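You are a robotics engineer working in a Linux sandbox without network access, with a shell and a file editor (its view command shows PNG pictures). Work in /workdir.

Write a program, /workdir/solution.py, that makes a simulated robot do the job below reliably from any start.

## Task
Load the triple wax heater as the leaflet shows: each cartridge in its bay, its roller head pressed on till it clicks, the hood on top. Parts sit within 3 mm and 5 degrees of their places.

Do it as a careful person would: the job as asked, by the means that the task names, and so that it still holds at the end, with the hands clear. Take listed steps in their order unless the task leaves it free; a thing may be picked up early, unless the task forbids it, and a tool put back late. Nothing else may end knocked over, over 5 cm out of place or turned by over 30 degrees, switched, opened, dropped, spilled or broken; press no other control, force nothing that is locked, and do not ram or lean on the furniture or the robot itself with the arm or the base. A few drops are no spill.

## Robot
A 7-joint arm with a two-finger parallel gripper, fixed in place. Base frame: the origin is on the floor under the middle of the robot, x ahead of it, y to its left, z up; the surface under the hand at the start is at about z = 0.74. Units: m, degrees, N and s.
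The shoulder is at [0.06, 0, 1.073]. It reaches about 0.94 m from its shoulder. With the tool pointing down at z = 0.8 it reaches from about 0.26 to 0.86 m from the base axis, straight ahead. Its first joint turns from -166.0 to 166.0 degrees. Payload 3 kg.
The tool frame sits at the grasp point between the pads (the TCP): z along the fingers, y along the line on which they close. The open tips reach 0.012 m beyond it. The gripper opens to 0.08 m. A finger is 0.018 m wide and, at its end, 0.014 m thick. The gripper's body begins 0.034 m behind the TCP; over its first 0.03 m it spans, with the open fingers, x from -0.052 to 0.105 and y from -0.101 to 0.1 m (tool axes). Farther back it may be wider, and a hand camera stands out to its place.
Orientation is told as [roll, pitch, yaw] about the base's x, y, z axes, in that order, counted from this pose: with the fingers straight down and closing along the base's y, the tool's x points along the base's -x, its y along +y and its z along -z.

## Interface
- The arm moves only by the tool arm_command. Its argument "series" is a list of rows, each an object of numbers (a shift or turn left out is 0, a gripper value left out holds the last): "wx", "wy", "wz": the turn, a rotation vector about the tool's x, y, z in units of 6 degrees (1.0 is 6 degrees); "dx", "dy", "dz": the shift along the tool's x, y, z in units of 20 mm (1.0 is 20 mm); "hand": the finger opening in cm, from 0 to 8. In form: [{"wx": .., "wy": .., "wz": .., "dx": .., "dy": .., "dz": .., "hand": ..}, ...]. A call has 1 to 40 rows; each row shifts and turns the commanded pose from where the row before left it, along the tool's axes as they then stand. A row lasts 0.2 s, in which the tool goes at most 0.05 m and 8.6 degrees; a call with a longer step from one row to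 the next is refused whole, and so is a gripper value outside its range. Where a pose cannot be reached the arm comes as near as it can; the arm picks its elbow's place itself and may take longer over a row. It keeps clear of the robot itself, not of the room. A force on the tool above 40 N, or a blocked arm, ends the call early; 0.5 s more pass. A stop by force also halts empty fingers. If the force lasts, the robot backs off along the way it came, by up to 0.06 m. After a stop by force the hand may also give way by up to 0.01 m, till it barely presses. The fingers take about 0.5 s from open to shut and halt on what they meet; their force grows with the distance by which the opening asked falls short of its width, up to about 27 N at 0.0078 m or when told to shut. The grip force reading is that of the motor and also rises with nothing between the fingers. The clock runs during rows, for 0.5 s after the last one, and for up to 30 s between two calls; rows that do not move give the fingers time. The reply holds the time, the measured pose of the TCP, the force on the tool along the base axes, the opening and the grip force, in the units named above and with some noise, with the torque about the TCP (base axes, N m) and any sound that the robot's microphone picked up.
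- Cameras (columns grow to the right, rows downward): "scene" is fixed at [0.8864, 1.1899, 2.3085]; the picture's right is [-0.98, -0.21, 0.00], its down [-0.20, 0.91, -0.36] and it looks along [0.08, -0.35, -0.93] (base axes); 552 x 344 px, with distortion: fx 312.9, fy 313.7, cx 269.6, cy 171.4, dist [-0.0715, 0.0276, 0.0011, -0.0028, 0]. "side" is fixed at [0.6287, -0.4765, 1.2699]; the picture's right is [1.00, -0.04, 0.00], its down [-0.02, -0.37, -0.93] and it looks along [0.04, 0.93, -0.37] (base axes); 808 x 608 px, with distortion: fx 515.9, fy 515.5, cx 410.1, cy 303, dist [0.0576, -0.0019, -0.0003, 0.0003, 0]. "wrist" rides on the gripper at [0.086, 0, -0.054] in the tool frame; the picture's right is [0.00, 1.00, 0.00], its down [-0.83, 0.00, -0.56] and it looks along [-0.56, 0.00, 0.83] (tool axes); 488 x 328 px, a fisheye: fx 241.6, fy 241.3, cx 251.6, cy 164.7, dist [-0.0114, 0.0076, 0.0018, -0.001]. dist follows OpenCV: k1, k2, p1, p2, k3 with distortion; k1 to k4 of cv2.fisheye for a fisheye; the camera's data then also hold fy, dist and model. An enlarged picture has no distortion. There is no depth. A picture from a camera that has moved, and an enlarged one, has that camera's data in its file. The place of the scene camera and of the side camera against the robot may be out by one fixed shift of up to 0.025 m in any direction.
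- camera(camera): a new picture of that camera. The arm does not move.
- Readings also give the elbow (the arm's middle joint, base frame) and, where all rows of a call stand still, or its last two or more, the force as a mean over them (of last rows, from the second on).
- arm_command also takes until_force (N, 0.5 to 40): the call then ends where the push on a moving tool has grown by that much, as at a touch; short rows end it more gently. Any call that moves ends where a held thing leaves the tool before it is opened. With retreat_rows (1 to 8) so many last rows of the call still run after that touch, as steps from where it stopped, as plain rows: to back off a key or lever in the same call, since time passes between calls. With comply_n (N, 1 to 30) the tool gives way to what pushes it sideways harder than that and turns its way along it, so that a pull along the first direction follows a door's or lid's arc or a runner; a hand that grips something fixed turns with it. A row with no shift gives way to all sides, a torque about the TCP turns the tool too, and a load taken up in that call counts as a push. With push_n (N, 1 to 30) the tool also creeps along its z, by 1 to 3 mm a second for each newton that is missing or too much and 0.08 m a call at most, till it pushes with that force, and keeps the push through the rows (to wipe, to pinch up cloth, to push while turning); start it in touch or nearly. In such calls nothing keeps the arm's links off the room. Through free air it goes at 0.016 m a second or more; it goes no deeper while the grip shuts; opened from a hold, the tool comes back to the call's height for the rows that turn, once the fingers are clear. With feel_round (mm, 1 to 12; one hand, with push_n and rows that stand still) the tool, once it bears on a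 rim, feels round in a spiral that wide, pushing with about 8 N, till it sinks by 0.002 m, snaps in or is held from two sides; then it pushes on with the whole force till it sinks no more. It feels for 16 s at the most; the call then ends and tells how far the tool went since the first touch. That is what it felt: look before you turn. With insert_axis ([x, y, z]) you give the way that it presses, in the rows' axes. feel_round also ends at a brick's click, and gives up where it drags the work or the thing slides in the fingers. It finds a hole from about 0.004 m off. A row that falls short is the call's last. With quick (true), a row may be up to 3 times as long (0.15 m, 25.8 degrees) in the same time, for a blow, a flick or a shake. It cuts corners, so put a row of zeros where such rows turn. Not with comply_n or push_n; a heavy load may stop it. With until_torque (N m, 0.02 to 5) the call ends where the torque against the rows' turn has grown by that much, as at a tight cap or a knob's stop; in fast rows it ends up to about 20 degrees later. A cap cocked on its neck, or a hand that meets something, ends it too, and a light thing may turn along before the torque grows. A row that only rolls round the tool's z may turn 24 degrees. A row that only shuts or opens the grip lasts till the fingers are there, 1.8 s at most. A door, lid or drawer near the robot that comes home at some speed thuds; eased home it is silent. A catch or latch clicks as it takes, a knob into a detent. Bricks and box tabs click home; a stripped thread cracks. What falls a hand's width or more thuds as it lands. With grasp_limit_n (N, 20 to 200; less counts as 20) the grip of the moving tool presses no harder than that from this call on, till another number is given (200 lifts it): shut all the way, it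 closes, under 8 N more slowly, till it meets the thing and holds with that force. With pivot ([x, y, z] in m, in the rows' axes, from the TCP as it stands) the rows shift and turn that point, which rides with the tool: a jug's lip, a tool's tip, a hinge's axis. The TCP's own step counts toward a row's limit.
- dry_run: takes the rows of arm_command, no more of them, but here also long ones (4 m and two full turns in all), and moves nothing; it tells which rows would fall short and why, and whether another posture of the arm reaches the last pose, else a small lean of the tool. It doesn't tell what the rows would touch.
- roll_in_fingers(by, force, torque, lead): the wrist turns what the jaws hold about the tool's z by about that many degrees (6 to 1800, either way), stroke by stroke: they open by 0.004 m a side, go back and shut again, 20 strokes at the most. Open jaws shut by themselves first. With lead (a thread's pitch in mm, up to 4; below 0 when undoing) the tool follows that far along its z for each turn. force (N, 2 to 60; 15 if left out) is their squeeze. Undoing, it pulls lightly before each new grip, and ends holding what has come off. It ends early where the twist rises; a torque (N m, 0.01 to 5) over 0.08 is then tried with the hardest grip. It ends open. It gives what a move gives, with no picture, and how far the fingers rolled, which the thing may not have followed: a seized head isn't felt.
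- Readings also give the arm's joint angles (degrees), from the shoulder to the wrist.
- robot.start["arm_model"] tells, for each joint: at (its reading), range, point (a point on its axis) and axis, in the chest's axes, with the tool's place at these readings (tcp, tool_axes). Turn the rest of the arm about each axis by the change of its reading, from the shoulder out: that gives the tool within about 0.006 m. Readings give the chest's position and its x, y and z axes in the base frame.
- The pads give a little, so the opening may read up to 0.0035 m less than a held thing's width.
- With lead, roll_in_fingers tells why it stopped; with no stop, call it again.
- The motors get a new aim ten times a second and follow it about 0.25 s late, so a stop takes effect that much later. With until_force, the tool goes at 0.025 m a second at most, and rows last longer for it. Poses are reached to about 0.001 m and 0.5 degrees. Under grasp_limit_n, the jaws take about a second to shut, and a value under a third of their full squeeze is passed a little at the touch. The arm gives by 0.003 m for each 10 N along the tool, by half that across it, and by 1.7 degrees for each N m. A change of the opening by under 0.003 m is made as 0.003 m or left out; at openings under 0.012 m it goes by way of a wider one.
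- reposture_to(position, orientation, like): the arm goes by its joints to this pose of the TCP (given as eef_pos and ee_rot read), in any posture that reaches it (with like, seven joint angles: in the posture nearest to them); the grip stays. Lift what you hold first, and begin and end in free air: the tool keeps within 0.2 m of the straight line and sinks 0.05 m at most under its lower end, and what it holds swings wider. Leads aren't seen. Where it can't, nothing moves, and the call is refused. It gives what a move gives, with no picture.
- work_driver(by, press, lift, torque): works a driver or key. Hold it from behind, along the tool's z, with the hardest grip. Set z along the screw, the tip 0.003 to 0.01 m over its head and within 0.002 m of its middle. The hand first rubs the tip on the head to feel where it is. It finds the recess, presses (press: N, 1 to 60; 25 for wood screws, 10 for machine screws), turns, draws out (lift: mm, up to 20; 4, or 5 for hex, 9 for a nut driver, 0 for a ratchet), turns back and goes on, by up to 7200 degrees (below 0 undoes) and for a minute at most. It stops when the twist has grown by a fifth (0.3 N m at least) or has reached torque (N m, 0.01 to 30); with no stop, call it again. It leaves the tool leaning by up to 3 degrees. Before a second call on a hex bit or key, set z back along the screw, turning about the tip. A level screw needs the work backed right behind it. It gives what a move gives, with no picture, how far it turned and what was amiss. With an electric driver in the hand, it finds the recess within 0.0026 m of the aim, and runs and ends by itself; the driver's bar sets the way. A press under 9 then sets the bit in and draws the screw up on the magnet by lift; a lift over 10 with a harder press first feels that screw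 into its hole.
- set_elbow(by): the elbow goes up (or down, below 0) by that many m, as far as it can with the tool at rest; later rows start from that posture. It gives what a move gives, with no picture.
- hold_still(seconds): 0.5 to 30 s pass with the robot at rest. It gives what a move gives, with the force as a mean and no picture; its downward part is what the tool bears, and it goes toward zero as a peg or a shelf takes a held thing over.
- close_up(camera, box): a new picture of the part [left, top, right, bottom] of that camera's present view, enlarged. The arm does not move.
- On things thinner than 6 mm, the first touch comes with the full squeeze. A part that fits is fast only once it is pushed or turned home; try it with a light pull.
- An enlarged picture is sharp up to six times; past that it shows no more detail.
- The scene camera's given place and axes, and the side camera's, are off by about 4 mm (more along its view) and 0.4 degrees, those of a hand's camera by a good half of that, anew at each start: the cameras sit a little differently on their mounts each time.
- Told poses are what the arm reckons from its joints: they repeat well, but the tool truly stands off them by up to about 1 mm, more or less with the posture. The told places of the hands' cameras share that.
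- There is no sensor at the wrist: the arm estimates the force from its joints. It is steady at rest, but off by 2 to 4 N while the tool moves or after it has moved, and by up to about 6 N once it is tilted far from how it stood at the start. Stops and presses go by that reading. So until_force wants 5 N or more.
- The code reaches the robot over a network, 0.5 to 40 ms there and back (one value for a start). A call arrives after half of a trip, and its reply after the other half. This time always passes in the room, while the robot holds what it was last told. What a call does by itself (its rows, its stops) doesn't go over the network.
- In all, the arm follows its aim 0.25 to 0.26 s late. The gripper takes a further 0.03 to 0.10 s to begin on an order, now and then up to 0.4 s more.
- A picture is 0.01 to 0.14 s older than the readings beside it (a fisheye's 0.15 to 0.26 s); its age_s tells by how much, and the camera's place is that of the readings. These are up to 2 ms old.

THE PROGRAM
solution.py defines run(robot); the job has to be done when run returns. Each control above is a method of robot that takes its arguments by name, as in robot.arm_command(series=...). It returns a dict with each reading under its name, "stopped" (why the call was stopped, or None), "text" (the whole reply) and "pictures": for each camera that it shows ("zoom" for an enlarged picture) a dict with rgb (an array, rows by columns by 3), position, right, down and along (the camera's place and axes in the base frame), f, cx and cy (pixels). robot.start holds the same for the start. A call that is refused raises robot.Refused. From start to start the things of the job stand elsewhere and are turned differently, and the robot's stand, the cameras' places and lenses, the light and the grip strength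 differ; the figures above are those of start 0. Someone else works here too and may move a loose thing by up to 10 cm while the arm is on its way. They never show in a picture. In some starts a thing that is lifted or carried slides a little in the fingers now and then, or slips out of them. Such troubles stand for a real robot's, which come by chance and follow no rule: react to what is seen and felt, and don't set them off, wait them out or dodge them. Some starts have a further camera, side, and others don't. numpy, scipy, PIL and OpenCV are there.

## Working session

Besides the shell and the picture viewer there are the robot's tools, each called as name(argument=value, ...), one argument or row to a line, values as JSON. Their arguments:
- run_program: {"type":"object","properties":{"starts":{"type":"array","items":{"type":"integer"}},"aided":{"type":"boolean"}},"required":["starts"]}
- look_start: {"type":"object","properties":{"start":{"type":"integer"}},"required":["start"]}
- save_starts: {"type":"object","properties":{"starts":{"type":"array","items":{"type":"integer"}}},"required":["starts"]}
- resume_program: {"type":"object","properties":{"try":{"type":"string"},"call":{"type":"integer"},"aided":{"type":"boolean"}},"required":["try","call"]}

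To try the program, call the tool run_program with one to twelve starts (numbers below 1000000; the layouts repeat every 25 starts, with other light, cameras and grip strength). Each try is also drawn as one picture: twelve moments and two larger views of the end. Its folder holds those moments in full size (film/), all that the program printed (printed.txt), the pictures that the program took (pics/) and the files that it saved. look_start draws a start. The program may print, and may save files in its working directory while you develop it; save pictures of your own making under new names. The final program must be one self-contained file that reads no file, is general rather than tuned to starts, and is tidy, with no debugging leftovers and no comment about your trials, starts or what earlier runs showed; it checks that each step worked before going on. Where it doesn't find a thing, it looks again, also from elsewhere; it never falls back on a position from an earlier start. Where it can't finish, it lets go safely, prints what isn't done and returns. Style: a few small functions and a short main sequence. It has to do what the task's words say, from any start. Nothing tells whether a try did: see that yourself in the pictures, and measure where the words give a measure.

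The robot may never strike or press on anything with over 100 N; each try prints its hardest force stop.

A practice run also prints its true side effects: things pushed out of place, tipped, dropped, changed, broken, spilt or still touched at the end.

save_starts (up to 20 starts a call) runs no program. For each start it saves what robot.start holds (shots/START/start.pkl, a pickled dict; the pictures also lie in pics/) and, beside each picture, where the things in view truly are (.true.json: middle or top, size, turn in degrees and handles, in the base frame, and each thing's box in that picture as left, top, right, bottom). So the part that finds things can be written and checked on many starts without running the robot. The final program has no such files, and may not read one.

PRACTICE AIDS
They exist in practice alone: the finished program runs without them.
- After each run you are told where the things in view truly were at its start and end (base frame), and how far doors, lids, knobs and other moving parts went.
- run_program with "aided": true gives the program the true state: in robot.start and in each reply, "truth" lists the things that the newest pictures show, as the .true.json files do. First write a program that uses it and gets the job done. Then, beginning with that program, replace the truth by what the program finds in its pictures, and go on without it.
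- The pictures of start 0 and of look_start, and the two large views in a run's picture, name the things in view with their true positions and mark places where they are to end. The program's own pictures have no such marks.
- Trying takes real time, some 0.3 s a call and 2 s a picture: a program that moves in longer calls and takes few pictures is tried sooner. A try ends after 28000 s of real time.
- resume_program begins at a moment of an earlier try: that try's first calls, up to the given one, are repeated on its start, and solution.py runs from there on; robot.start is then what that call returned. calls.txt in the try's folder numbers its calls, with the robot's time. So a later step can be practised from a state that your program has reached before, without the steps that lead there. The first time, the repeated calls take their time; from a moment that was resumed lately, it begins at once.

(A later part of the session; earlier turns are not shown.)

```bash
cd /workdir && cat src/c_plan.py
```

```text
# ---------------------------------------------------------------- planning

HOVER, LIFT = 0.075, 0.04
POINT = Shape([block(2, 2, -1, 1, UNSEEN)])


class Kinematics:
    """The arm's model. Joint angles are in degrees, one posture to a row."""

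    def __init__(self, start):
        model, chest = start["arm_model"], np.array(start["chest position"])
        self.zero, (self.low, self.high) = np.array(model["at"]), np.array(model["range"]).T
        self.axes, self.points = unit(np.array(model["axis"])), model["point"] + chest
        self.tool = frame(Rotation.from_matrix(np.transpose(model["tool_axes"])).as_matrix(), model["tcp"] + chest)

    def chain(self, joints):
        """The tool's pose, and a point on each joint's axis, and these axes."""
        link, points, axes = np.eye(4), [], []
        for axis, point, angle in zip(self.axes, self.points, np.radians(joints - self.zero).T):
            turned = rotation(angle[:, None] * axis)
            link = link @ frame(turned, point - turned @ point)
            points.append(link[:, :3, :3] @ point + link[:, :3, 3])
            axes.append(link[:, :3, :3] @ axis)
        return link @ self.tool, np.stack(points, 1), np.stack(axes, 1)

    def solve(self, hands, seed=None):
        """Postures for hand poses, with the elbow on top or as in the seed, and the degrees they keep from any limit."""
        heading, yaw = azimuth(hands[:, :3, 3]), hands @ HAND_DOWN
        yaw = np.degrees(np.arctan2(yaw[:, 1, 0] - yaw[:, 0, 1], yaw[:, 0, 0] + yaw[:, 1, 1]))
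        joints = np.outer(heading, [1, 0, 0, 0, 0, 0, 1]) - np.outer(yaw, [0, 0, 0, 0, 0, 0, 1]) + [0, 20, 0, 105, 0, 55, 0]
        joints = joints if seed is None else joints * 0 + seed
        for _ in range(14):
            tool, points, axes = self.chain(joints)
            miss, axes[:, 2] = difference(hands, tool), 0
            slopes = np.concatenate([np.cross(axes, tool[:, None, :3, 3] - points), axes], 2)
            step = np.linalg.solve(slopes @ slopes.swapaxes(1, 2) + 3e-4 * np.eye(7), slopes @ miss[..., None])[..., 0]
            joints = joints + np.degrees(step / np.maximum(abs(step).max(1, keepdims=True) / 0.5, 1))
        if seed is None:
            joints[:, 6] = (joints[:, 6] - self.low[6] + 16) % 360 + self.low[6] - 16
        return joints, np.minimum(joints - self.low, self.high - joints).min(1) * (norm(miss) < 5e-4)


def gaps(poses, shape, things, far=0.05):
    """How far a shape stays from the things at each of its poses, up to far; by separating axes between their boxes."""
    result = np.full(len(poses), far)
    own, own_halves = poses[:, None] @ shape.boxes[0], shape.boxes[1]
    for thing in things:
        for box, halves in zip(inverse(thing.pose @ thing.shape.boxes[0]), thing.shape.boxes[1]):
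            centres = own[..., :3, 3] @ box[:3, :3].T + box[:3, 3]
            pose, piece = np.nonzero(norm((abs(centres) - halves).clip(0)) - norm(own_halves) < result[:, None])
            sides = (box[:3, :3] @ own[pose, piece, :3, :3]).swapaxes(1, 2)
            crossed = np.cross(sides[:, :, None], np.eye(3)).reshape(-1, 9, 3)
            axes = np.concatenate([sides, sides * 0 + np.eye(3), unit(crossed)], 1)
            apart = (abs(axes @ centres[pose, piece, :, None])[..., 0] - abs(axes) @ halves
                     - (abs(axes @ sides.swapaxes(1, 2)) * own_halves[piece, None]).sum(2))
            np.minimum.at(result, pose, apart.max(1))
    return result


def arm_gaps(kinematics, joints, things):
    """How far the wrist and the forearm stay from the things and the table, up to 5 cm."""
    points = kinematics.chain(joints)[1]
    balls = (points[:, 6], 0.06), (points[:, 5], 0.075), (0.65 * points[:, 5] + 0.35 * points[:, 3], 0.09)
    return np.min([np.minimum(gaps(frame(position=centre), POINT, things, radius + 0.05), centre[:, 2] - TABLE_Z) - radius
                   for centre, radius in balls], 0)


def crowding(gap, least, tight):
    """A cost that is 1 at a tight gap and endless below the least one."""
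    return np.where(gap < least, np.inf, (tight / np.maximum(gap, 1e-4)) ** 2)


def lean_costs(hands, limit=72):
    lean = tilt(hands @ HAND_DOWN)
    return np.where(lean < limit, (lean / 60) ** 2, np.inf)


def stance_costs(kinematics, hands, opening, things, costs, strictness=1.0):
    """The costs, plus what speaks against bringing the hand straight down to each pose."""
    shape = hand_shape(opening)
    costs = costs + crowding(shape.lowest(hands) - TABLE_Z, 0.002 * (4 * strictness - 3), 0.002) + lean_costs(hands, 80 - 8 * strictness)
    for height, least in ((0, 0.0015), (0.02, 0.0015), (0.045, 0.0015), (HOVER, 0.004)):
        live = np.flatnonzero(np.isfinite(costs))
        costs[live] += crowding(gaps(shift(z=height) @ hands[live], shape, things), least * strictness, 0.003)
    for height in (0, HOVER):
        live = np.flatnonzero(np.isfinite(costs))
        if len(live):
            joints, room = kinematics.solve(shift(z=height) @ hands[live])
            from_straight = np.minimum(joints[:, 3] - 30, joints[:, 5])
            costs[live] += crowding(np.minimum(room, from_straight), 10 * strictness, 12)
            costs[live] += crowding(arm_gaps(kinematics, joints, things), 0.005 * strictness, 0.01)
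    return costs


def free_spots(scene, part, count=6):
    """Roomy places near a part, well inside the table and within easy reach, each with its cost."""
    points = np.stack(np.meshgrid(np.arange(-0.6, 0.8, 0.04), np.arange(-0.7, 0.7, 0.04), [TABLE_Z]), -1).reshape(-1, 3)
    reach = norm((points - SHOULDER)[:, :2])
    points = points[(scene.inset(points) > 0.1) & (reach > 0.38) & (reach < 0.68)]
    room = gaps(frame(position=points), POINT, scene.known(part), 0.2)
    costs = crowding(room, 0.04, 0.09) + 2 * norm(points - part.centre) + crowding(scene.inset(points), 0, 0.22)
    best = np.argsort(costs)[:count]
    return points[best], costs[best]


@dataclass(eq=False)
class Move:
    """How a part is to be held (the hand's pose in its frame, width and opening in mm), and where it is to go."""
    part: Part
    grasp: np.ndarray = None
    width: float = 0.0
    opening: int = 0
    goal: np.ndarray = None
    seats: bool = False
    cost: float = np.inf

    def grip(self):
        return Grip(self.width, self.grasp[None], np.zeros(1))


def cheapest(moves):
    return min(moves, key=lambda move: move.cost)


def best_goal(kinematics, scene, part, held, opening, goals, seats=False):
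    """The cheapest move that brings a part, held by one of the grasps, to the goal that goes with that grasp."""
    costs = stance_costs(kinematics, goals @ held.grasps, opening, scene.known(part), held.costs)
    if not np.isfinite(costs).any():
        return Move(part)
    best = costs.argmin()
    return Move(part, held.grasps[best], held.width, opening, goals[best], seats, costs[best])


def seating(kinematics, scene, part, held, opening):
    """The best move into a part's seat; a hard push wants a nearly upright hand."""
    lean = tilt(held.grasps @ HAND_DOWN)
    chosen = np.flatnonzero(lean < (19 if part.force > 10 else 40)).repeat(2)
    goals, grasps = scene.heater.pose @ part.seat @ ACROSS[np.arange(len(chosen)) % 2], held.grasps[chosen]
    costs = (held.costs + (lean / 20) ** 2)[chosen]
    costs += crowding(gaps(goals @ grasps, hand_shape(held.width), scene.known(part)), 0.0003, 0.0003)
    return best_goal(kinematics, scene, part, Grip(held.width, grasps, costs), opening, goals, seats=True)


def setting_down(kinematics, scene, part, held, opening):
    """The best move onto a free spot of the table. A part that is left lying must be easy to stand up from there."""
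    stands, costs = (np.array(column) for column in zip(*part.stands, (frame(part.pose[:3, :3]), AS_IT_IS)))
    stands = shift(z=-part.shape.lowest(stands)) @ stands
    hands = stands[:, None] @ held.grasps
    costs = costs[:, None] + held.costs + 9 * abs(hands[..., 2, 1]) + crowding(hand_shape(opening).lowest(hands), 0.0022, 0.002)
    spots, spot_costs = free_spots(scene, part)
    best = np.argsort((costs + lean_costs(hands)).ravel())[:5]
    best, spot, yaw = (index.ravel() for index in np.meshgrid(best, range(len(spots)), np.arange(0, 360, 20)))
    stand, grasp = np.unravel_index(best, costs.shape)
    goals, things = frame(position=spots[spot]) @ turn("z", yaw) @ stands[stand], scene.known(part)
    costs = costs[stand, grasp] + spot_costs[spot] + 0.1 * norm(difference(goals, part.pose)[:, 3:])
    costs += crowding(gaps(goals, part.shape, things), 0.015, 0.02)
    lying = tilt(goals) > 45
    toward_top = turn("z", np.degrees(np.arctan2(goals[lying, 1, 2], goals[lying, 0, 2])) + 180) @ turn("y", -33)
    raising = frame(position=part.shape.centre(goals[lying]) + 0.02 * UP) @ toward_top @ HAND_DOWN
    costs[lying] = stance_costs(kinematics, raising, 80, things, costs[lying])
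    return best_goal(kinematics, scene, part, Grip(held.width, held.grasps[grasp], costs), opening, goals)


def placing(kinematics, scene, part, held, opening, due):
    """The best move for a part that is held by one of the grasps: into its seat if it is due, or else onto the table."""
    move = seating(kinematics, scene, part, held, opening) if due and held.width == part.grips[0].width else Move(part)
    if move.cost > held.costs.min() + UPRIGHT:
        move = cheapest([move, setting_down(kinematics, scene, part, held, opening)])
    return move


def reach_costs(kinematics, scene, part, hands, opening, costs, hand):
    """The costs, plus what speaks against reaching for a part in these ways: travel, crowding and earlier mishaps."""
    away = difference(shift(z=HOVER) @ hands, hand)
    costs = costs + 0.1 * norm(away[:, 3:]) + 0.7 * ~is_near(away)
    costs += sum(5 * is_near(difference(hands, mishap) / 2) for mishap in part.mishaps)
    return stance_costs(kinematics, hands, opening, scene.known(part), costs)


def best_pick(kinematics, scene, part, hand, due):
    """The best way to pick a part up and to bring it nearer to its seat."""
    moves = [Move(part)]
    for option, slack in ((option, slack) for option in part.grips for slack in (20, 9)):
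        hands, opening = part.pose @ option.grasps, round(option.width + slack)
        live = np.flatnonzero(np.isfinite(lean_costs(hands)) & (abs(hands[:, 2, 1]) < 0.6))
        costs = option.costs[live] + crowding(gaps(hands[live], hand_shape(opening), [part]), 0.002, 0.003)
        costs = reach_costs(kinematics, scene, part, hands[live], opening, costs, hand)
        if costs.min(initial=np.inf) < cheapest(moves).cost:
            held = Grip(option.width, option.grasps[live[np.isfinite(costs)]], costs[np.isfinite(costs)])
            moves.append(placing(kinematics, scene, part, held, opening, due))
    return cheapest(moves)


def free_share(part, poses, things):
    """For each of its poses, the share of a part's upright grasps that are clear of the things."""
    clear = []
    for option in part.grips:
        shape, hands = hand_shape(option.width + 14), part.pose @ option.grasps
        for grasp in option.grasps[(tilt(hands @ HAND_DOWN) < 25) & (shape.lowest(hands) > TABLE_Z + 0.002)][::13]:
            clear.append(gaps(poses @ grasp, shape, things, 0.005) > 0.004)
    return np.sum(clear, 0) / max(len(clear), 1)


def promising_pushes(scene, part, count=8):
    """The shifts along the table that best begin a part's way to where it can be taken, and their costs."""
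    lengths = np.array([0.015, 0.03, 0.05, 0.07, 0.1, 0.13, 0.16, 0.2])
    ways = turn("z", np.arange(0, 360, 15))[:, None, :3, 0] * lengths[:, None]
    goals, things = frame(position=ways.reshape(-1, 3) + 0.003 * UP) @ part.pose, scene.known(part)
    centres = part.shape.centre(goals)
    overlap = (0.002 - gaps(goals, part.shape, things)).clip(0) + (0.06 - scene.inset(centres)).clip(0)
    costs = 60 * (norm((centres - SHOULDER)[:, :2]) - 0.68).clip(0) - 10 * np.sqrt(free_share(part, goals, things))
    costs = costs.reshape(len(ways), -1) + 25 * lengths + 200 * overlap.reshape(len(ways), -1).cumsum(1) + 9 * (lengths < 0.02)
    best = np.argsort(costs.min(1))[:count]
    return ways[best, costs[best].argmin(1).clip(None, 3)], costs[best].min(1)


def best_slide(kinematics, scene, part, hand, draws=60000):
    """The best of many random ways to slide a part with shut fingers: from behind it, or on top of a lying cartridge."""
    (pushes, costs), shut = promising_pushes(scene, part), hand_shape(0)
    push, height = RANDOM.integers(len(pushes), size=draws), RANDOM.choice([0.004, 0.013], draws)
    pushes, costs = pushes[push], costs[push] + 50 * height
    behind = RANDOM.uniform(0.015, part.shape.radius + 0.025, draws)
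    costs += 8 * (1 - abs(unit(pushes) @ part.pose[:3, :3]).max(1))
    if part in scene.cartridges and tilt(part.pose) > 45:
        behind[::20], height[::20] = 0, 2 * part.centre[2] - part.shape.lowest(part.pose) - TABLE_Z + 0.005
    hands = frame(rotation(RANDOM.normal(0, [0.5, 0.5, 0], (draws, 3))), part.centre - behind[:, None] * unit(pushes))
    hands = hands @ turn("z", RANDOM.uniform(0, 360, draws)) @ HAND_DOWN @ shift(z=-0.0122)
    hands = shift(z=TABLE_Z + height - shut.lowest(hands)) @ hands
    live = (abs(gaps(hands, shut, [part], 0.01) - 0.005) < 0.002) & (gaps(shift(z=0.02) @ hands, shut, [part], 0.01) > 0.003)
    hands, pushes, costs = hands[live], pushes[live], costs[live] + 2 * lean_costs(hands[live], 60)
    for share in (0, 0.25, 0.5, 0.75):
        costs += crowding(gaps(frame(position=share * pushes) @ hands, shut, scene.known(part), 0.01), 0.0015, 0.002)
    costs = reach_costs(kinematics, scene, part, hands, 0, costs, hand)
    return best_goal(kinematics, scene, part, Grip(0, inverse(part.pose) @ hands, costs), 0, frame(position=pushes) @ part.pose)


def next_move(kinematics, scene, due, hand):
    """A move for the first due part that can be taken; else one that takes a neighbour away, or slides a due part."""
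    near = [other for other in scene.known() if isinstance(other, Part) and other not in due and other.handled < 3
            and gaps(other.pose[None], other.shape, due, 0.1)[0] < 0.08]
    near.sort(key=lambda part: part is not scene.hood)
    moves = (best_pick(kinematics, scene, part, hand, part in due) for part in due + near)
    move = next((move for move in moves if move.goal is not None), None)
    return move or cheapest(best_slide(kinematics, scene, part, hand) for part in due)


def is_near(steps):
    return (norm(steps[..., :3]) < 0.02) & (norm(steps[..., 3:]) < 0.2)


def path_through(kinematics, postures, straight):
    """Postures along lines in joint space that ease out and in, spaced so that each step fits in a row.

    If straight, they are bent so that the grasp point keeps to straight lines; None where the arm cannot do so."""
    path, points = [postures[:1]], [kinematics.chain(postures[:1])[0][:, :3, 3]]
    for start, end in zip(postures, postures[1:]):
        hands = kinematics.chain(np.linspace(start, end, 9))[0]
        steps = difference(hands[1:], hands[:-1])
        count = int(8 * max(norm(steps[:, :3]).max() / 0.028, norm(steps[:, 3:]).max() / 0.09)) + 1
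        shares = (1 - np.cos(np.arange(1, count + 1) * np.pi / count)) / 2
        path.append(start + np.outer(shares, end - start))
        points.append(hands[0, :3, 3] + np.outer(shares, hands[-1, :3, 3] - hands[0, :3, 3]))
    path = np.vstack(path)
    if not straight:
        return path
    path, room = kinematics.solve(frame(kinematics.chain(path)[0][:, :3, :3], np.vstack(points)), path)
    return path if room.min() > 3 and abs(np.diff(path, axis=0)).max() < 16 else None


def paths(kinematics, joints, ends, straights):
    """Paths between two poses of the hand, direct or by way of higher and nearer ones, each with the height it adds."""
    postures = np.vstack([kinematics.solve(ends[:1], joints)[0], kinematics.solve(ends[1:])[0]])
    yield from ((0, path_through(kinematics, postures, straight)) for straight in straights)
    outward = (ends[:, :3, 3] - SHOULDER) * [1, 1, 0]
    for rise, reach in product((0, 0.04, 0.09, 0.15, 0.24), (1, 0.55)):
        vias = ends.copy()
        vias[:, :3, 3] -= unit(outward) * (norm(outward) - reach).clip(0)[:, None]
        vias[:, 2, 3] = ends[:, 2, 3].max() + rise
        vias, room = kinematics.solve(vias, postures)
        if room.min() > 0:
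            yield from ((rise, path_through(kinematics, np.insert(postures, 1, vias, 0), straight)) for straight in straights)


def routes(kinematics, scene, joints, ends, opening, held):
    """Hand paths between two poses that are clear of all things, best first. A held part keeps off the table's edge."""
    things, found = scene.known(held and held.part), []
    for rise, path in paths(kinematics, joints, ends, (False, True) if held else (False,)):
        if path is None:
            continue
        hands, cost = kinematics.chain(path)[0], len(path) / 30 + 3 * rise
        loads, gap = [(hand_shape(opening), hands)], arm_gaps(kinematics, path, things)
        if held:
            loads.append((held.part.shape, hands @ inverse(held.grasp)))
            cost += crowding(scene.inset(hands[:, :3, 3]).clip(0.01), 0, 0.25).mean()
        for shape, poses in loads:
            gap = np.min([gap, gaps(poses, shape, things), shape.lowest(poses) - TABLE_Z], 0)
        if gap.min() > min(0.012, 0.7 * gap[0], 0.7 * gap[-1]) or gap.min() == gap[0]:
            found.append((cost + crowding(gap.clip(0.003), 0, 0.012).sum() / 3, hands))
    return [hands for _, hands in sorted(found, key=lambda route: route[0])]
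```

```bash
cd /workdir && sed -n 1,270p src/d_act.py
```

```text
# ---------------------------------------------------------------- the arm


class Surprise(Exception):
    """Something is not as planned; the things named have to be found anew."""

    def __init__(self, what, *lost):
        super().__init__(what)
        self.lost = lost


def station(heading, reach, height, spin):
    """A pose of the hand, pointing down, by its place round the shoulder."""
    return shift(*SHOULDER) @ turn("z", heading) @ shift(reach, 0, height) @ turn("z", spin) @ HAND_DOWN


class Arm:
    """Moves the robot, and keeps its last reading and the move for which it holds a part."""

    def __init__(self, robot):
        self.robot, self.reading, self.kinematics, self.held = robot, robot.start, Kinematics(robot.start), None
        self.lens, self.heard_click = robot.start["pictures"]["wrist"], False
        self.camera_place = inverse(self.pose) @ camera_pose(self.lens)

    @property
    def pose(self):
        turned = Rotation.from_euler("xyz", self.reading["ee_rot"], degrees=True).as_matrix()
        return frame(turned, self.reading["eef_pos"]) @ HAND_DOWN

    @property
    def opening(self):
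        return round(1000 * self.reading["grip_width"])

    def rows(self, hands):
        steps = inverse(np.concatenate([self.pose[None], hands[:-1]])) @ hands
        values = np.c_[steps[:, :3, 3] / 0.02, np.degrees(rotation_vector(steps[:, :3, :3])) / 6]
        return [dict(zip(("dx", "dy", "dz", "wx", "wy", "wz"), map(float, row))) for row in values]

    def command(self, rows, **options):
        """Run rows; true if they were stopped early."""
        for first in range(0, len(rows), 40):
            self.reading = self.robot.arm_command(series=rows[first:first + 40], **options)
            self.heard_click |= "snap" in self.reading["text"]
            if self.held and ("left the tool" in str(self.reading["stopped"]) or self.opening < self.held.width / 2):
                part, self.held = self.held.part, None
                raise Surprise(f"the {part.name} slipped out of the fingers", part)
            if self.reading["stopped"]:
                return True
        return False

    def grip(self, opening):
        if abs(self.opening - opening) > 2:
            self.command([{"hand": min(opening, 80) / 10}])

    def line(self, goal, until_force=9, stride=0.015):
        """Go straight to a pose, slowly and only until a touch if a force is given; returns how far it stays short."""
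        step = difference(goal, self.pose)
        count = int(max(norm(step[:3]) / stride, norm(step[3:]) / 0.07)) + 1
        hands = nudged(self.pose, np.outer(np.r_[np.linspace(0, 1, count + 1)[1:], 1], step))
        self.command(self.rows(hands), **({"until_force": until_force} if until_force else {}))
        return norm(difference(goal, self.pose)[:3])

    def rise(self, height=HOVER):
        self.line(shift(z=height) @ self.pose, None)

    def feel_round(self):
        self.command([{}] * 5, push_n=7, feel_round=5, insert_axis=(-UP @ self.pose[:3, :3]).tolist())

    def can_follow(self, hands):
        sparse = hands[::-max(2, len(hands) // 30 + 1)][::-1]
        try:
            return "every row is in reach" in self.robot.dry_run(series=self.rows(sparse))["text"]
        except self.robot.Refused:
            return False

    def route(self, scene, goal):
        """Poses that lead to a goal through free air, or None."""
        found = routes(self.kinematics, scene, self.reading["joint angles"], np.array([self.pose, goal]), self.opening, self.held)
        return next((hands for hands in found if self.can_follow(hands[1:])), None)

    def unwind(self):
        """Rise high above the table and take up an easy posture."""
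        self.rise(max(1.1 - self.pose[2, 3], 0))
        heading = float(azimuth(self.pose[:3, 3]))
        hand = station(heading, 0.45, 1.15, 0)
        if self.pose[2, 3] > 1.03:
            with suppress(self.robot.Refused):
                self.reading = self.robot.reposture_to(position=hand[:3, 3].tolist(), orientation=[0, 0, heading],
                                                       like=self.kinematics.solve(hand[None])[0][0].tolist())

    def travel(self, scene, goal):
        if abs(self.reading["joint angles"][2]) > 35 and self.reading["joint angles"][1] > 10:
            self.reading = self.robot.set_elbow(by=0.3)
        hands = self.route(scene, goal)
        if hands is None:
            self.unwind()
            hands = self.route(scene, goal)
        if hands is None:
            raise Surprise("the arm has no clear way")
        if self.command(self.rows(hands[[*range(1, len(hands)), -1]])) or not is_near(difference(goal, self.pose)):
            raise Surprise("the arm was held up on its way")

    def view(self, scene, thing=None):
        """A picture of the wrist camera; enlarged round a thing if one is given, or None if that is out of sight."""
        if thing is None:
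            reply = self.robot.camera(camera="wrist")
        else:
            box = self.box_round(thing, self.pose)
            if box is None:
                return None
            reply = self.robot.close_up(camera="wrist", box=box)
        picture = next(iter(reply["pictures"].values()))
        if scene.balance is None:
            scene.set_balance(picture["rgb"])
        return View(picture, Thing("hand", hand_shape(self.opening), self.pose), scene)

    def box_round(self, thing, hand):
        local = apply(inverse(hand @ self.camera_place), thing.centre[None])[0]
        angle, (height, width) = np.arctan2(norm(local[:2]), local[2]), self.lens["rgb"].shape[:2]
        pixel = [self.lens["cx"], self.lens["cy"]] + self.lens["f"] * angle * unit(local[:2])
        if angle > 0.91 or not 15 < pixel[1] < height - 50 or norm(local) > 0.75:
            return None
        half = np.clip(self.lens["f"] * (thing.shape.radius + 0.025) / norm(local), 30, 160)
        return [int(edge) for edge in np.r_[pixel - half, pixel + half].clip(0, [width, height] * 2)]


# ---------------------------------------------------------------- looking

STATIONS = ((46, 0.68, 1.12, -90), (24, 0.5, 1.15, 0), (-18, 0.5, 1.15, 0), (-38, 0.66, 1.12, 90))
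OTHER_STATIONS = ((36, 0.6, 1.18, -70), (10, 0.58, 1.2, 0), (-6, 0.42, 1.12, 0), (-30, 0.58, 1.18, 70))


def table_heading(picture):
    """The azimuth of the table's middle, from a picture of the scene camera."""
    v, u = np.mgrid[:picture["rgb"].shape[0], :picture["rgb"].shape[1]]
    camera = camera_pose(picture)
    rays = np.dstack([u - picture["cx"], v - picture["cy"], u * 0 + picture["f"]]) @ camera[:3, :3].T
    points = camera[:3, 3] + rays * (TABLE_Z - camera[2, 3]) / rays[..., 2:]
    patches, _ = ndimage.label(table_pixels(picture["rgb"]) & (norm(points[..., :2]) < 1.2))
    return azimuth(points[patches == np.bincount(patches.ravel())[1:].argmax() + 1].mean(0))


def find_roughly(scene, views):
    """Find all things in whole pictures, beginning where they were last seen. Returns those that are newly found."""
    for thing in scene.known():
        pose, quality = fitted(thing, thing.pose, views)
        thing.pose = pose if sum(quality) > 0.8 * sum(thing.quality) else None
    lost = [thing for thing in scene.things if thing.pose is None]
    for thing in lost:
        pose, thing.quality = find(thing, views, likely_spots(thing, views), 3, 4 * thing.shape.flat)
        thing.pose, thing.views = pose if sum(thing.quality) > 0.5 else None, views
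        if thing is scene.heater and thing.pose is not None and not scene.calibrated:
            calibrate(scene, [thing], views, far_out=True)
    return [thing for thing in lost if thing.pose is not None and thing not in scene.fixtures]


def find_closely(scene, things, wide_views):
    """Settle the poses of things by their close-ups, and the first time the camera's place as well."""
    for thing in things:
        spot = apply(thing.pose, probes(thing.shape, thing.shape.colours[0])[0]).mean(0)
        known = fitted(thing, thing.pose, thing.views)
        fits = [known] if sum(known[1]) > 1.6 else [known, find(thing, thing.views, [spot], 8, 8)]
        thing.pose, quality = max(fits, key=lambda fit: sum(fit[1]))
        if sum(quality) < 0.8:
            thing.pose = None
        elif thing is scene.heater:
            thing.pose = thing.pose @ turn("z", 180 * (label_side(thing) < 0))
            thing.views = thing.views + wide_views
    if not scene.calibrated and scene.heater.pose is not None:
        calibrate(scene, [thing for thing in things if thing.pose is not None], wide_views)
        scene.calibrated = True
    for thing in scene.known():
        if thing in scene.fixtures:
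            thing.pose = refine(thing, thing.pose, wide_views, (12, 8, 6, 4, 3))
        thing.quality = match(thing, thing.pose, wide_views)


def look_from_both_sides(arm, scene, thing):
    """Two more close-ups of a thing that lies off to a side."""
    reach = np.clip(norm((thing.centre - SHOULDER)[:2]), 0.4, 0.68)
    for spin in (-70, 70):
        arm.travel(scene, station(azimuth(thing.centre), reach, 1.12, spin))
        thing.views += filter(None, [arm.view(scene, thing)])


def survey(arm, scene, stations):
    """Look the table over from above: whole pictures on the way out, close-ups of what was missing on the way back."""
    heading = table_heading(arm.robot.start["pictures"]["scene"])
    hands = [station(heading + side, *place) @ turn("y", 3.5) for side, *place in stations]
    hands = hands[::1 if azimuth(arm.pose[:3, 3]) > heading else -1]
    views = []
    arm.grip(80)
    for hand in hands:
        arm.travel(scene, hand)
        views.append(arm.view(scene))
    if scene.outline is None:
        scene.map_table(views)
    found = find_roughly(scene, views)
    for thing in found:
        thing.views = []
    for hand in hands[::-1]:
        in_sight = [thing for thing in found if arm.box_round(thing, hand)]
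        if in_sight:
            arm.travel(scene, hand)
        for thing in in_sight:
            thing.views += filter(None, [arm.view(scene, thing)])
    for thing in found:
        if len(thing.views) < 3:
            look_from_both_sides(arm, scene, thing)
    find_closely(scene, [thing for thing in found if thing.views], views)
    for thing in scene.things:
        thing.views = []
    scene.in_doubt = False


def look(arm, scene, part):
    """A whole picture and, if it is in sight, a close-up of a part."""
    return list(filter(None, [arm.view(scene), arm.view(scene, part)]))


def check_surroundings(scene, part, view):
    """Make sure that the things round a part are still there. Each of them may raise the alarm once."""
    for thing in scene.known(part):
        in_sight = norm(thing.centre - part.centre) < 0.3 and view.project(thing.centre)[2]
        if in_sight and not thing.missed and match(thing, thing.pose, [view])[0] < -0.2:
            thing.missed = True
            raise Surprise(f"the {thing.name} has moved", thing)


def is_fair(fit, shaded=False):
    """Whether close views do show a thing where it was fitted. Colours count for little in the hand's shadow."""
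    return sum(fit[1]) > (0.65 if shaded else 1.05) and fit[1][1] > 0.6


def accept(thing, fit, shaded=False):
    if not is_fair(fit, shaded):
        raise Surprise(f"the {thing.name} is not as expected", thing)
    thing.pose = fit[0]


def look_at_loose(arm, scene, part):
    """Measure a loose part. One view tells its distance poorly, so it is held to the table or a board if it fits there."""
    views = look(arm, scene, part)
    check_surroundings(scene, part, views[0])
    free = improved(part, part.pose, views, 8)
    on_board = part.shape.lowest(part.pose) + part.shape.lowest(free[0]) > 2 * TABLE_Z + BOARD
    pose = levelled(part.pose) if tilt(part.pose) < 12 else free[0]
    pose = shift(z=TABLE_Z + BOARD * on_board - part.shape.lowest(pose)) @ pose
    resting = improved(part, pose, views, 16, tether(pose, frame(position=part.shape.centre(pose)), RESTING))
    raised = part.shape.lowest(part.pose) > TABLE_Z + 0.025
    accept(part, free if raised or merit(resting) < merit(free) - 0.06 else resting)


def look_at_held(arm, scene, move):
    """Measure how the held part sits in the fingers, and the heater if it is to go there.

    The hood's clear walls tell its attitude poorly, so only a clearly better fit counts as a turn in the fingers."""
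    part, hand = move.part, arm.pose
    part.pose = hand @ inverse(move.grasp)
    views = look(arm, scene, part)
    fit = improved(part, part.pose, views, 25, tether(part.pose, hand, BY_KNOB if part is scene.hood else IN_FINGERS))
    if part is scene.hood:
        unturned = fitted(part, part.pose, views, tether(part.pose, hand, UNTURNED))
        fit = unturned if merit(unturned) > merit(fit) - 0.06 else fit
    accept(part, fit, shaded=True)
    move.grasp = inverse(part.pose) @ hand
    if move.seats and arm.opening < move.width - 4:
        raise Surprise(f"the {part.name} has slid so far that it hangs by its top")
```

```bash
cd /workdir && sed -n 271,530p src/d_act.py; cat src/z_dbg.py; cat t23.py; cat show.sh brief.sh
```

```text
    if move.seats:
        accept(scene.heater, improved(scene.heater, scene.heater.pose, views, 3), shaded=True)
        move.goal = seat_near(scene, part)


def seat_near(scene, part):
    """The part's seat, facing the way that the part does."""
    return max(scene.heater.pose @ part.seat @ ACROSS, key=lambda seat: seat[:3, 0] @ part.pose[:3, 0])


# ---------------------------------------------------------------- handling


def approach(arm, scene, due):
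    """Bring the hand over the part that is to move next; returns the move once a look from there bears it out."""
    move = next_move(arm.kinematics, scene, due, arm.pose)
    for _ in range(5):
        part, expected = move.part, move.part.pose
        if move.goal is None:
            raise Surprise(f"there is no way to take the {part.name}", part)
        arm.grip(move.opening)
        part.mishaps.append(expected @ move.grasp)
        arm.travel(scene, shift(z=HOVER) @ expected @ move.grasp)
        part.mishaps.pop()
        look_at_loose(arm, scene, part)
        if move.width > 0 or not is_near(5 * difference(part.pose, expected)):
            move = next_move(arm.kinematics, scene, due, arm.pose)
        if move.part is part and move.goal is not None and is_near(difference(shift(z=HOVER) @ part.pose @ move.grasp, arm.pose)):
            return move
    raise Surprise(f"no grasp of the {part.name} holds up to a look", part)


def slide(arm, move):
    """Slide a part along with the shut fingers, which stand behind it or bear on its top."""
    if hand_shape(0).lowest(arm.pose) > move.part.centre[2] + 0.008 and move.part.name.endswith("cartridge"):
        arm.line(shift(z=-0.012) @ arm.pose, 6)
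        arm.line(shift(z=-0.0025) @ arm.pose, None)
    way = difference(move.goal, move.part.pose)
    arm.line(nudged(arm.pose, way), 15)
    arm.line(nudged(arm.pose, -0.005 * unit(way)))


def take(arm, move):
    """Lower the hand round the part, shut it, and lift the part; or slide the part, if that is the move."""
    part, hand = move.part, move.part.pose @ move.grasp
    part.mishaps.append(hand)
    arm.grip(move.opening)
    arm.line(shift(z=0.05) @ hand, None)
    if arm.line(hand) > 0.004:
        raise Surprise(f"the hand met something on its way down to the {part.name}", part)
    part.handled += 1
    if move.width == 0:
        slide(arm, move)
        raise Surprise(f"the {part.name} has been slid aside", part)
    arm.grip(0)
    if not -5 < arm.opening - move.width < 3 or arm.line(shift(z=0.02) @ hand, 7) > 0.005:
        arm.line(hand)
        arm.grip(move.opening)
        raise Surprise(f"the {part.name} does not come up as planned", part)
    part.mishaps.pop()
    arm.held = move
    arm.rise(LIFT - 0.02)


def carry(arm, scene, due):
    """Bring the held part over its goal, which is chosen anew if it no longer suits the way the part sits in the fingers."""
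    for _ in range(4):
        move = arm.held
        above = shift(z=LIFT + move.part.depth * move.seats)
        arm.travel(scene, above @ move.goal @ move.grasp)
        look_at_held(arm, scene, move)
        held = move.grip()
        suits = np.isfinite(stance_costs(arm.kinematics, move.goal @ held.grasps, move.opening, scene.known(move.part), held.costs, 0.5))
        if suits[0] and is_near(difference(above @ move.goal @ move.grasp, arm.pose)):
            return move
        if not suits[0]:
            other = placing(arm.kinematics, scene, move.part, held, move.opening, move.part in due)
            arm.held = move if other.goal is None else other
    raise Surprise(f"there is no way to place the {move.part.name}")


def let_go(arm, move):
    """Take the load off the hand, open it and rise."""
    arm.held = None
    if arm.reading["force"][2] > 6:
        arm.rise((arm.reading["force"][2] - 3) / 2000)
    arm.grip(move.opening)
    arm.rise()


def set_down(arm, move):
    arm.line(shift(z=0.03) @ move.goal @ move.grasp, None)
    arm.line(shift(z=-0.0005) @ move.goal @ move.grasp, 6)
    let_go(arm, move)
    move.part.pose = levelled(move.goal) if tilt(move.goal) < 45 else move.goal


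def line_up(arm, scene, move, twist):
    """Bring the held part just over its seat, by sight; returns the pose that the hand has once the part is home."""
    part, over = move.part, shift(z=move.part.depth + 0.007)
    for _ in range(3):
        if arm.line(over @ move.goal @ move.grasp) > 0.012:
            raise Surprise(f"the {part.name} met something on its way down", scene.heater)
        look_at_held(arm, scene, move)
        if norm(difference(over @ move.goal, part.pose) * [1, 1, 0.3, 0.05, 0.05, 0.05]) < 0.002:
            break
    hand = move.goal @ turn("z", twist) @ move.grasp
    arm.line(over @ hand)
    return hand


def push(arm, part, hand):
    """Push down toward a pose, and as far beyond as the arm gives; returns how far the hand stays above it."""
    arm.line(shift(z=-0.002 - part.force / 2600) @ hand, part.force, stride=0.0028)
    return arm.pose[2, 3] - hand[2, 3]


def push_home(arm, scene, move):
    """Push the held part into its seat. If it lands on the rim, feel round for the seat; failing that, look again."""
    part = move.part
    for twist in (0, 0.7, -0.7):
        hand = line_up(arm, scene, move, twist)
        proud = push(arm, part, hand)
        if proud > part.depth - part.bite:
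            arm.feel_round()
            proud = push(arm, part, shift(z=hand[2, 3] - arm.pose[2, 3]) @ arm.pose)
        if proud < part.depth - part.bite:
            let_go(arm, move)
            part.pose = shift(z=max(proud, 0)) @ move.goal
            return
        arm.rise(0.01 + max(arm.reading["force"][2], 0) / 2000)
    raise Surprise(f"the {part.name} does not go into its seat")


def is_started(scene, part):
    """Whether a part has gone so far into its seat that it is to be pressed, and no longer pulled."""
    off = difference(part.pose, seat_near(scene, part))
    return norm(off[:2]) < 0.006 and norm(off[3:]) < 0.25 and off[2] < part.depth - 0.002


def square(arm, scene, part):
    """Set upright a cartridge that leans in the mouth of its bay, by shutting the fingers on its ends."""
    seat = seat_near(scene, part)
    hands = shift(z=part.pose[2, 3] - seat[2, 3] + 0.092) @ seat @ ENDWISE @ HAND_DOWN
    hand = hands[arm.kinematics.solve(hands)[1].argmax()]
    arm.grip(80)
    arm.travel(scene, shift(z=LIFT) @ hand)
    arm.line(hand)
    arm.grip(0)
    arm.line(shift(z=-0.02) @ hand, 20)
    let_go(arm, Move(part, opening=70))
    part.pose = shift(z=part.pose[2, 3] - seat[2, 3]) @ seat


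def press(arm, scene, part):
    """Press on a part's top with the fingertips; returns how far it then stands above its seat."""
    seat = seat_near(scene, part)
    top = seat @ shift(z=part.shape.highest(np.eye(4)) + 0.0122) @ ACROSS @ HAND_DOWN
    hand = min(top, key=lambda hand: norm(difference(hand, arm.pose)[3:]))
    arm.grip(0)
    arm.travel(scene, shift(z=part.depth + 0.02) @ hand)
    arm.line(shift(z=-0.014) @ hand, 32, stride=0.0028)
    proud = arm.pose[2, 3] - hand[2, 3]
    arm.rise()
    part.pose = shift(z=proud) @ seat
    if proud > 0.035:
        square(arm, scene, part)
    return proud


def looks_home(arm, scene, part):
    """Whether the pictures show a part all the way down in its seat; a fainter match will do if it was felt to be there."""
    if not arm.box_round(part, arm.pose):
        return False
    views = look(arm, scene, part)
    accept(scene.heater, improved(scene.heater, scene.heater.pose, views, 3), shaded=True)
    seat = seat_near(scene, part)
    fit = improved(part, seat, views, 8, tether(seat, seat, IN_SEAT))
    felt_home = part.pose[2, 3] - seat[2, 3] < 0.002
    return (is_fair(fit) or felt_home and fit[1][1] > 0.45) and fit[0][2, 3] - seat[2, 3] < 0.0022


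def settle(arm, scene, part):
    """Make sure that a part which has gone into its seat is home, a head with its click, by pressing it if need be."""
    home = looks_home(arm, scene, part) and (arm.heard_click or part not in scene.heads)
    home = home or part is not scene.hood and any(abs(press(arm, scene, part)) < 0.0025 for _ in range(2))
    if home:
        scene.mount_on_heater(part)
        arm.heard_click = False
    return home


def recover(arm, scene):
    """Get the hand free and empty: a held part is set down on a free spot, or else where it is."""
    move = arm.held
    with suppress(Surprise):
        arm.rise()
        if move:
            move.part.pose = arm.pose @ inverse(move.grasp)
            safe = setting_down(arm.kinematics, scene, move.part, move.grip(), move.opening)
            if safe.goal is not None:
                arm.travel(scene, shift(z=HOVER) @ safe.goal @ move.grasp)
    if arm.held:
        arm.held = None
        arm.line(shift(z=TABLE_Z - 0.01 - move.part.shape.lowest(arm.pose @ inverse(move.grasp))) @ arm.pose, 6)
        let_go(arm, move)
    if move:
        move.part.pose = None


def advance(arm, scene, due):
    """One step toward getting the due parts into their seats."""
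    if scene.in_doubt:
        survey(arm, scene, STATIONS)
    if any(thing.pose is None for thing in due + [scene.heater]):
        survey(arm, scene, OTHER_STATIONS)
    found = [part for part in due if part.pose is not None]
    if not found or scene.heater.pose is None:
        raise Surprise("not all that is needed is in sight")
    if any(is_started(scene, part) and settle(arm, scene, part) for part in found):
        return
    take(arm, approach(arm, scene, sorted(found, key=lambda part: not part.handled)))
    move = carry(arm, scene, found)
    if move.seats:
        push_home(arm, scene, move)
    else:
        set_down(arm, move)


def load_heater(arm, scene):
    """Work through the leaflet's steps; after a surprise, get free and look the table over again."""
    surprises = 0
    for _ in range(110):
        steps = [[part for part in parts if part in scene.things] for parts in (scene.cartridges, scene.heads, [scene.hood])]
        if not any(steps) or surprises > 30:
            return
        try:
            advance(arm, scene, next(filter(None, steps)))
        except Surprise as surprise:
            print(f"Looking again: {surprise}.")
            recover(arm, scene)
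            scene.in_doubt, surprises = True, surprises + 1
            for thing in surprise.lost:
                thing.pose = None


def run(robot):
    arm, scene = Arm(robot), Scene()
    load_heater(arm, scene)
    recover(arm, scene)
    left = [thing.name for thing in scene.things if isinstance(thing, Part)]
    print(f"Not installed: {', '.join(left)}." if left else "The heater is loaded.")


# ---- development hooks (not part of the final program)
import pickle, time, traceback, resource
LOG, _T0 = [], time.time()
_KEYS = {'roller': 'roller head board', 'cartridge': 'cartridge board', 'heater': 'triple'}
_TRUTH, _OUT, _print = {}, [], print
def print(*a, **k): _OUT.append(' '.join(map(str, a)))
def _note(*a): print('[%4.0f]' % _ARM[0].reading['clock'], *a, flush=True)
def _err(t):
    k = t.name.split()[0]; k = _KEYS.get(k, k)
    g = next((v for n, v in _TRUTH.items() if k in n), None)
    if g is None or t.pose is None: return ''
    c = t.pose @ np.r_[0, 0, g['size'][2] / 2, 1]; yaw = np.degrees(np.arctan2(t.pose[1, 0], t.pose[0, 0]))
    return 'err(%.1f %.1f %.1f y%.1f t%.1f)' % (*(c[:3] - g['centre']) * 1e3, (yaw - g['yaw'] + 90) % 180 - 90, tilt(t.pose) - g['tilt'])
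_ARM, _SC = [], []
class _Robot:
    def __init__(s, r): s.r, s.start, s.Refused, s.n = r, r.start, r.Refused, 0
    def __getattr__(s, name):
        def call(**kw):
            r = getattr(s.r, name)(**kw); s.n += 1
            for t in r.get('truth') or []: _TRUTH[t['name']] = t
            if r.get('pictures'):
                a, sc = _ARM[0], _SC[0]
                pc = next(iter(r['pictures'].values()))
                LOG.append(dict(pic=dict(pc, rgb=cv2.imencode('.png', pc['rgb'])[1]), r={k: v for k, v in a.reading.items() if k != 'pictures'}, truth=r.get('truth'), n=s.n,
                                poses={t.name: t.pose for t in sc.things}, mount=sc.mount, balance=sc.balance, held=a.held and (a.held.part.name, a.held.grasp), tag=name))
            heard = [l for l in r['text'].split('\n') if l.startswith('heard')]
            if name == 'dry_run':
                if 'every row is in reach' not in r['text']: _note('DRY', r['text'][:150].replace('\n', ' '))
            elif name == 'reposture_to': _note('UNWIND', _ARM[0].reading['joint angles'], '->', r['joint angles'], r['stopped'])
            elif name == 'set_elbow': _note('elbow', _ARM[0].reading['joint angles'], '->', r['joint angles'], r['stopped'])
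            elif heard or r.get('stopped'): _note('  #%d' % s.n, heard, str(r.get('stopped'))[:60], r.get('force'))
            return r
        return call
def _wrap(name, before=None, after=None):
    f = globals()[name]
    def g(*a, **k):
        if before: before(*a, **k)
        r = f(*a, **k)
        if after: after(r, *a, **k)
        return r
    globals()[name] = g
_Arm, _Scene = Arm, Scene
def Arm(robot): _ARM.append(_Arm(_Robot(robot))); return _ARM[0]
def Scene(): _SC.append(_Scene()); return _SC[0]
def _after_survey(r, arm, sc, st):
    _note('survey #%d' % arm.robot.n, 'mount', np.round(difference(sc.mount, np.eye(4)) * np.repeat([1e3, 57.3], 3), 1))
    for t in sc.things: print('        ', t.name, 'None' if t.pose is None else '%s t%.0f q%.2f %.2f %s' % (np.round(t.centre, 3), tilt(t.pose), *t.quality, _err(t)))
_wrap('survey', after=_after_survey)
def _acc(thing, fit, shaded=False):
    old = thing.pose; d = difference(fit[0], old); thing.pose = fit[0]; e = _err(thing); thing.pose = old
    _note('   look L%d #%d %s q%.2f %.2f d%.1fmm %.1fdeg %s' % (len(LOG), _ARM[0].robot.n, thing.name, *fit[1], norm(thing.shape.centre(fit[0]) - thing.centre) * 1e3, norm(d[3:]) * 57.3, e))
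_wrap('accept', before=_acc)
_improved, _LAST = improved, [None]
def improved(*a): _LAST[0] = _improved(*a); return _LAST[0]
def _home(r, arm, sc, p):
    if _LAST[0]: _note('   seat L%d %s %s q%.2f %.2f dz %.1f click %s' % (len(LOG), p.name, r, *_LAST[0][1], (_LAST[0][0][2, 3] - seat_near(sc, p)[2, 3]) * 1e3, arm.heard_click))
_wrap('looks_home', before=lambda *a: _LAST.__setitem__(0, None), after=_home)
def _mv(m): return '%s t%.0f c%.1f w%d/%d l%.0f>%.0f %s' % (m.part.name, tilt(m.part.pose), m.cost, m.width, m.opening, tilt(m.part.pose @ m.grasp @ HAND_DOWN), tilt(m.goal @ m.grasp @ HAND_DOWN), 'SEAT' if m.seats else 't%.0f %s' % (tilt(m.goal), np.round(m.goal[:2, 3], 2)))
_wrap('take', before=lambda arm, m: _note('TAKE #%d' % arm.robot.n, _mv(m), 'q', np.round(arm.reading['joint angles'])), after=lambda r, arm, m: _note('   holds', arm.opening, arm.reading['gripper_force']))
def _let(arm, m):
    goal = seat_near(_SC[0], m.part) if m.seats else m.goal
    d = difference(arm.pose @ inverse(m.grasp), goal); _note('   let go #%d' % arm.robot.n, 'off', np.round(d[:3] @ goal[:3, :3] * 1e3, 1), np.round(d[3:] @ goal[:3, :3] * 57.3, 1), arm.reading['force'])
_wrap('let_go', before=_let)
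_wrap('push', after=lambda r, arm, p, h: _note('   push -> %.1f' % (r * 1e3)))
_wrap('settle', after=lambda r, arm, sc, p: _note('SEATED' if r else 'NOT HOME', p.name))
_wrap('press', after=lambda r, arm, sc, p: _note('   PRESS -> %.1f' % (r * 1e3)))
_N = [0]
class _Enough(Exception): pass
def _cap(arm, sc):
    _N[0] += 1
    if _N[0] > MAX_SURPRISES or arm.reading['clock'] > 1900: raise _Enough
_wrap('recover', before=_cap)
MAX_SURPRISES, DROP = 12, 0.0
_RNG, _travel, _NDROP = [], _Arm.travel, [0]
def _dropping_travel(arm, scene, goal):
    if not _RNG: _RNG.append(np.random.default_rng(int(arm.robot.start['pictures']['wrist']['rgb'].sum())))
    if arm.held and _NDROP[0] < 6 and not is_near(difference(goal, arm.pose)) and _RNG[0].random() < DROP * (1.5 if arm.held.seats else 0.5):
        hands = arm.route(scene, goal)
        if hands is not None:
            share = _RNG[0].random() ** 0.6; _NDROP[0] += 1
            arm.command(arm.rows(hands[1:2 + int(share * (len(hands) - 1))]))
            part, arm.held = arm.held.part, None
            arm.command([{'hand': min(8, arm.opening / 10 + 1.5)}])
            _note('TEST DROP', part.name, 'at %.2f' % share, np.round(arm.pose[:3, 3], 3))
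            raise Surprise(f'test drop of the {part.name}', part)
    _travel(arm, scene, goal)
_Arm.travel = _dropping_travel
_run = run
def run(robot):
    try: _run(robot)
    except _Enough: print('DEV CAP; left:', [t.name for t in _SC[0].things if isinstance(t, Part)])
    except Exception: traceback.print_exc(); print(traceback.format_exc())
    finally:
        pickle.dump(LOG, open('log.pkl', 'wb')); open('full.txt', 'w').write('\n'.join(_OUT))
        _print('\n'.join(l for l in _OUT if l.startswith(('Looking', 'The heater', 'Not inst', 'DEV'))), 'real %.0f cpu %.0f rss %.0f' % (time.time() - _T0, time.process_time(), resource.getrusage(resource.RUSAGE_SELF).ru_maxrss / 1024))
from t_top import *
def one(s):
    sc=scene_of(s); st=pickle.load(open('shots/%d/start.pkl'%(s%25),'rb')); K=Kinematics(st); hand=tcp_of(st)
    c=Thing('c',POINT,frame(position=np.r_[sc.outline.mean(0)*0+(sc.outline.max(0)+sc.outline.min(0))/2,0])); n=480; half=.72
    im=top(sc,c,str(s),half=half,n=n); px=lambda P:np.int32((np.c_[c.centre[1]-P[:,1],c.centre[0]-P[:,0]]/half+1)*n/2); dev=[]; ins=[]; cnt=0
    for due in (list(sc.cartridges),list(sc.heads),[sc.hood]):
        for k in range(14):
            if not due: break
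            m=next_move(K,sc,due,hand)
            if m.goal is None: break
            p=m.part; pick=p.pose@m.grasp; put=m.goal@m.grasp; ends=shift(z=LIFT+p.depth*m.seats*np.array([0,1]))@np.array([pick,put]); cnt+=1
            R=routes(K,sc,K.solve(ends[:1])[0],ends,m.width,m)
            if not R: print('NOROUTE',p.name)
            if R and m.width:
                P=p.shape.centre(R[0]@inverse(m.grasp)); cv2.polylines(im,[px(P)],False,(255,0,0) if m.seats else (0,0,255)); ins.append(round(100*sc.inset(P).min()))
                if not m.seats: cv2.circle(im,tuple(px(P)[-1].tolist()),3,(0,0,255),-1); dev.append(round(100*(norm(np.diff(P,axis=0)).sum()-norm(P[-1]-P[0]))))
            hand=shift(z=HOVER)@put; p.pose=m.goal; p.handled+=1
            if p in due: due.remove(p); due.insert(0,p)
            if m.seats: sc.mount_on_heater(p); due.remove(p)
            elif tilt(p.pose)<45: p.pose=levelled(p.pose)
            elif 'head' in p.name and m.width:
                q=p.pose@turn('x',10*np.sign(p.pose[2,1])); p.pose=shift(z=TABLE_Z-p.shape.lowest(q))@q
    print(s,'moves',cnt,'detour',dev,'inset',ins); return im
if __name__=='__main__':
    from multiprocessing import Pool
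    grid(Pool(2).map(one,eval(sys.argv[1]),1),3)
#!/bin/sh
# ./show.sh RUN : condensed log
grep -v -e 'look L.*heater q0.[5-9]' -e rested runs/$1/full.txt | sed -e 's/stopped in row \([0-9]*\): the force on the tool changed by as much a/touch r\1/' | cut -c1-170
#!/bin/sh
# ./brief.sh NNN : only the unusual lines of each try
for d in runs/$1_*; do echo "== $d"; grep -v '^         ' $d/full.txt | grep -v 'heater q0.[5-9]' | grep -E 'Looking|DEV|Trace|Error|NOT HOME|PRESS|UNWIND|DRY|TEST|limit|push -> [2-9]|push -> [1-9][0-9]|w0/0|c[3-9][0-9]\.|q-|q0\.[0-9]* 0\.[0-6]|loaded|Not inst|err\([^)]*([2-9]|[1-9][0-9])\.' | cut -c1-135; done
```

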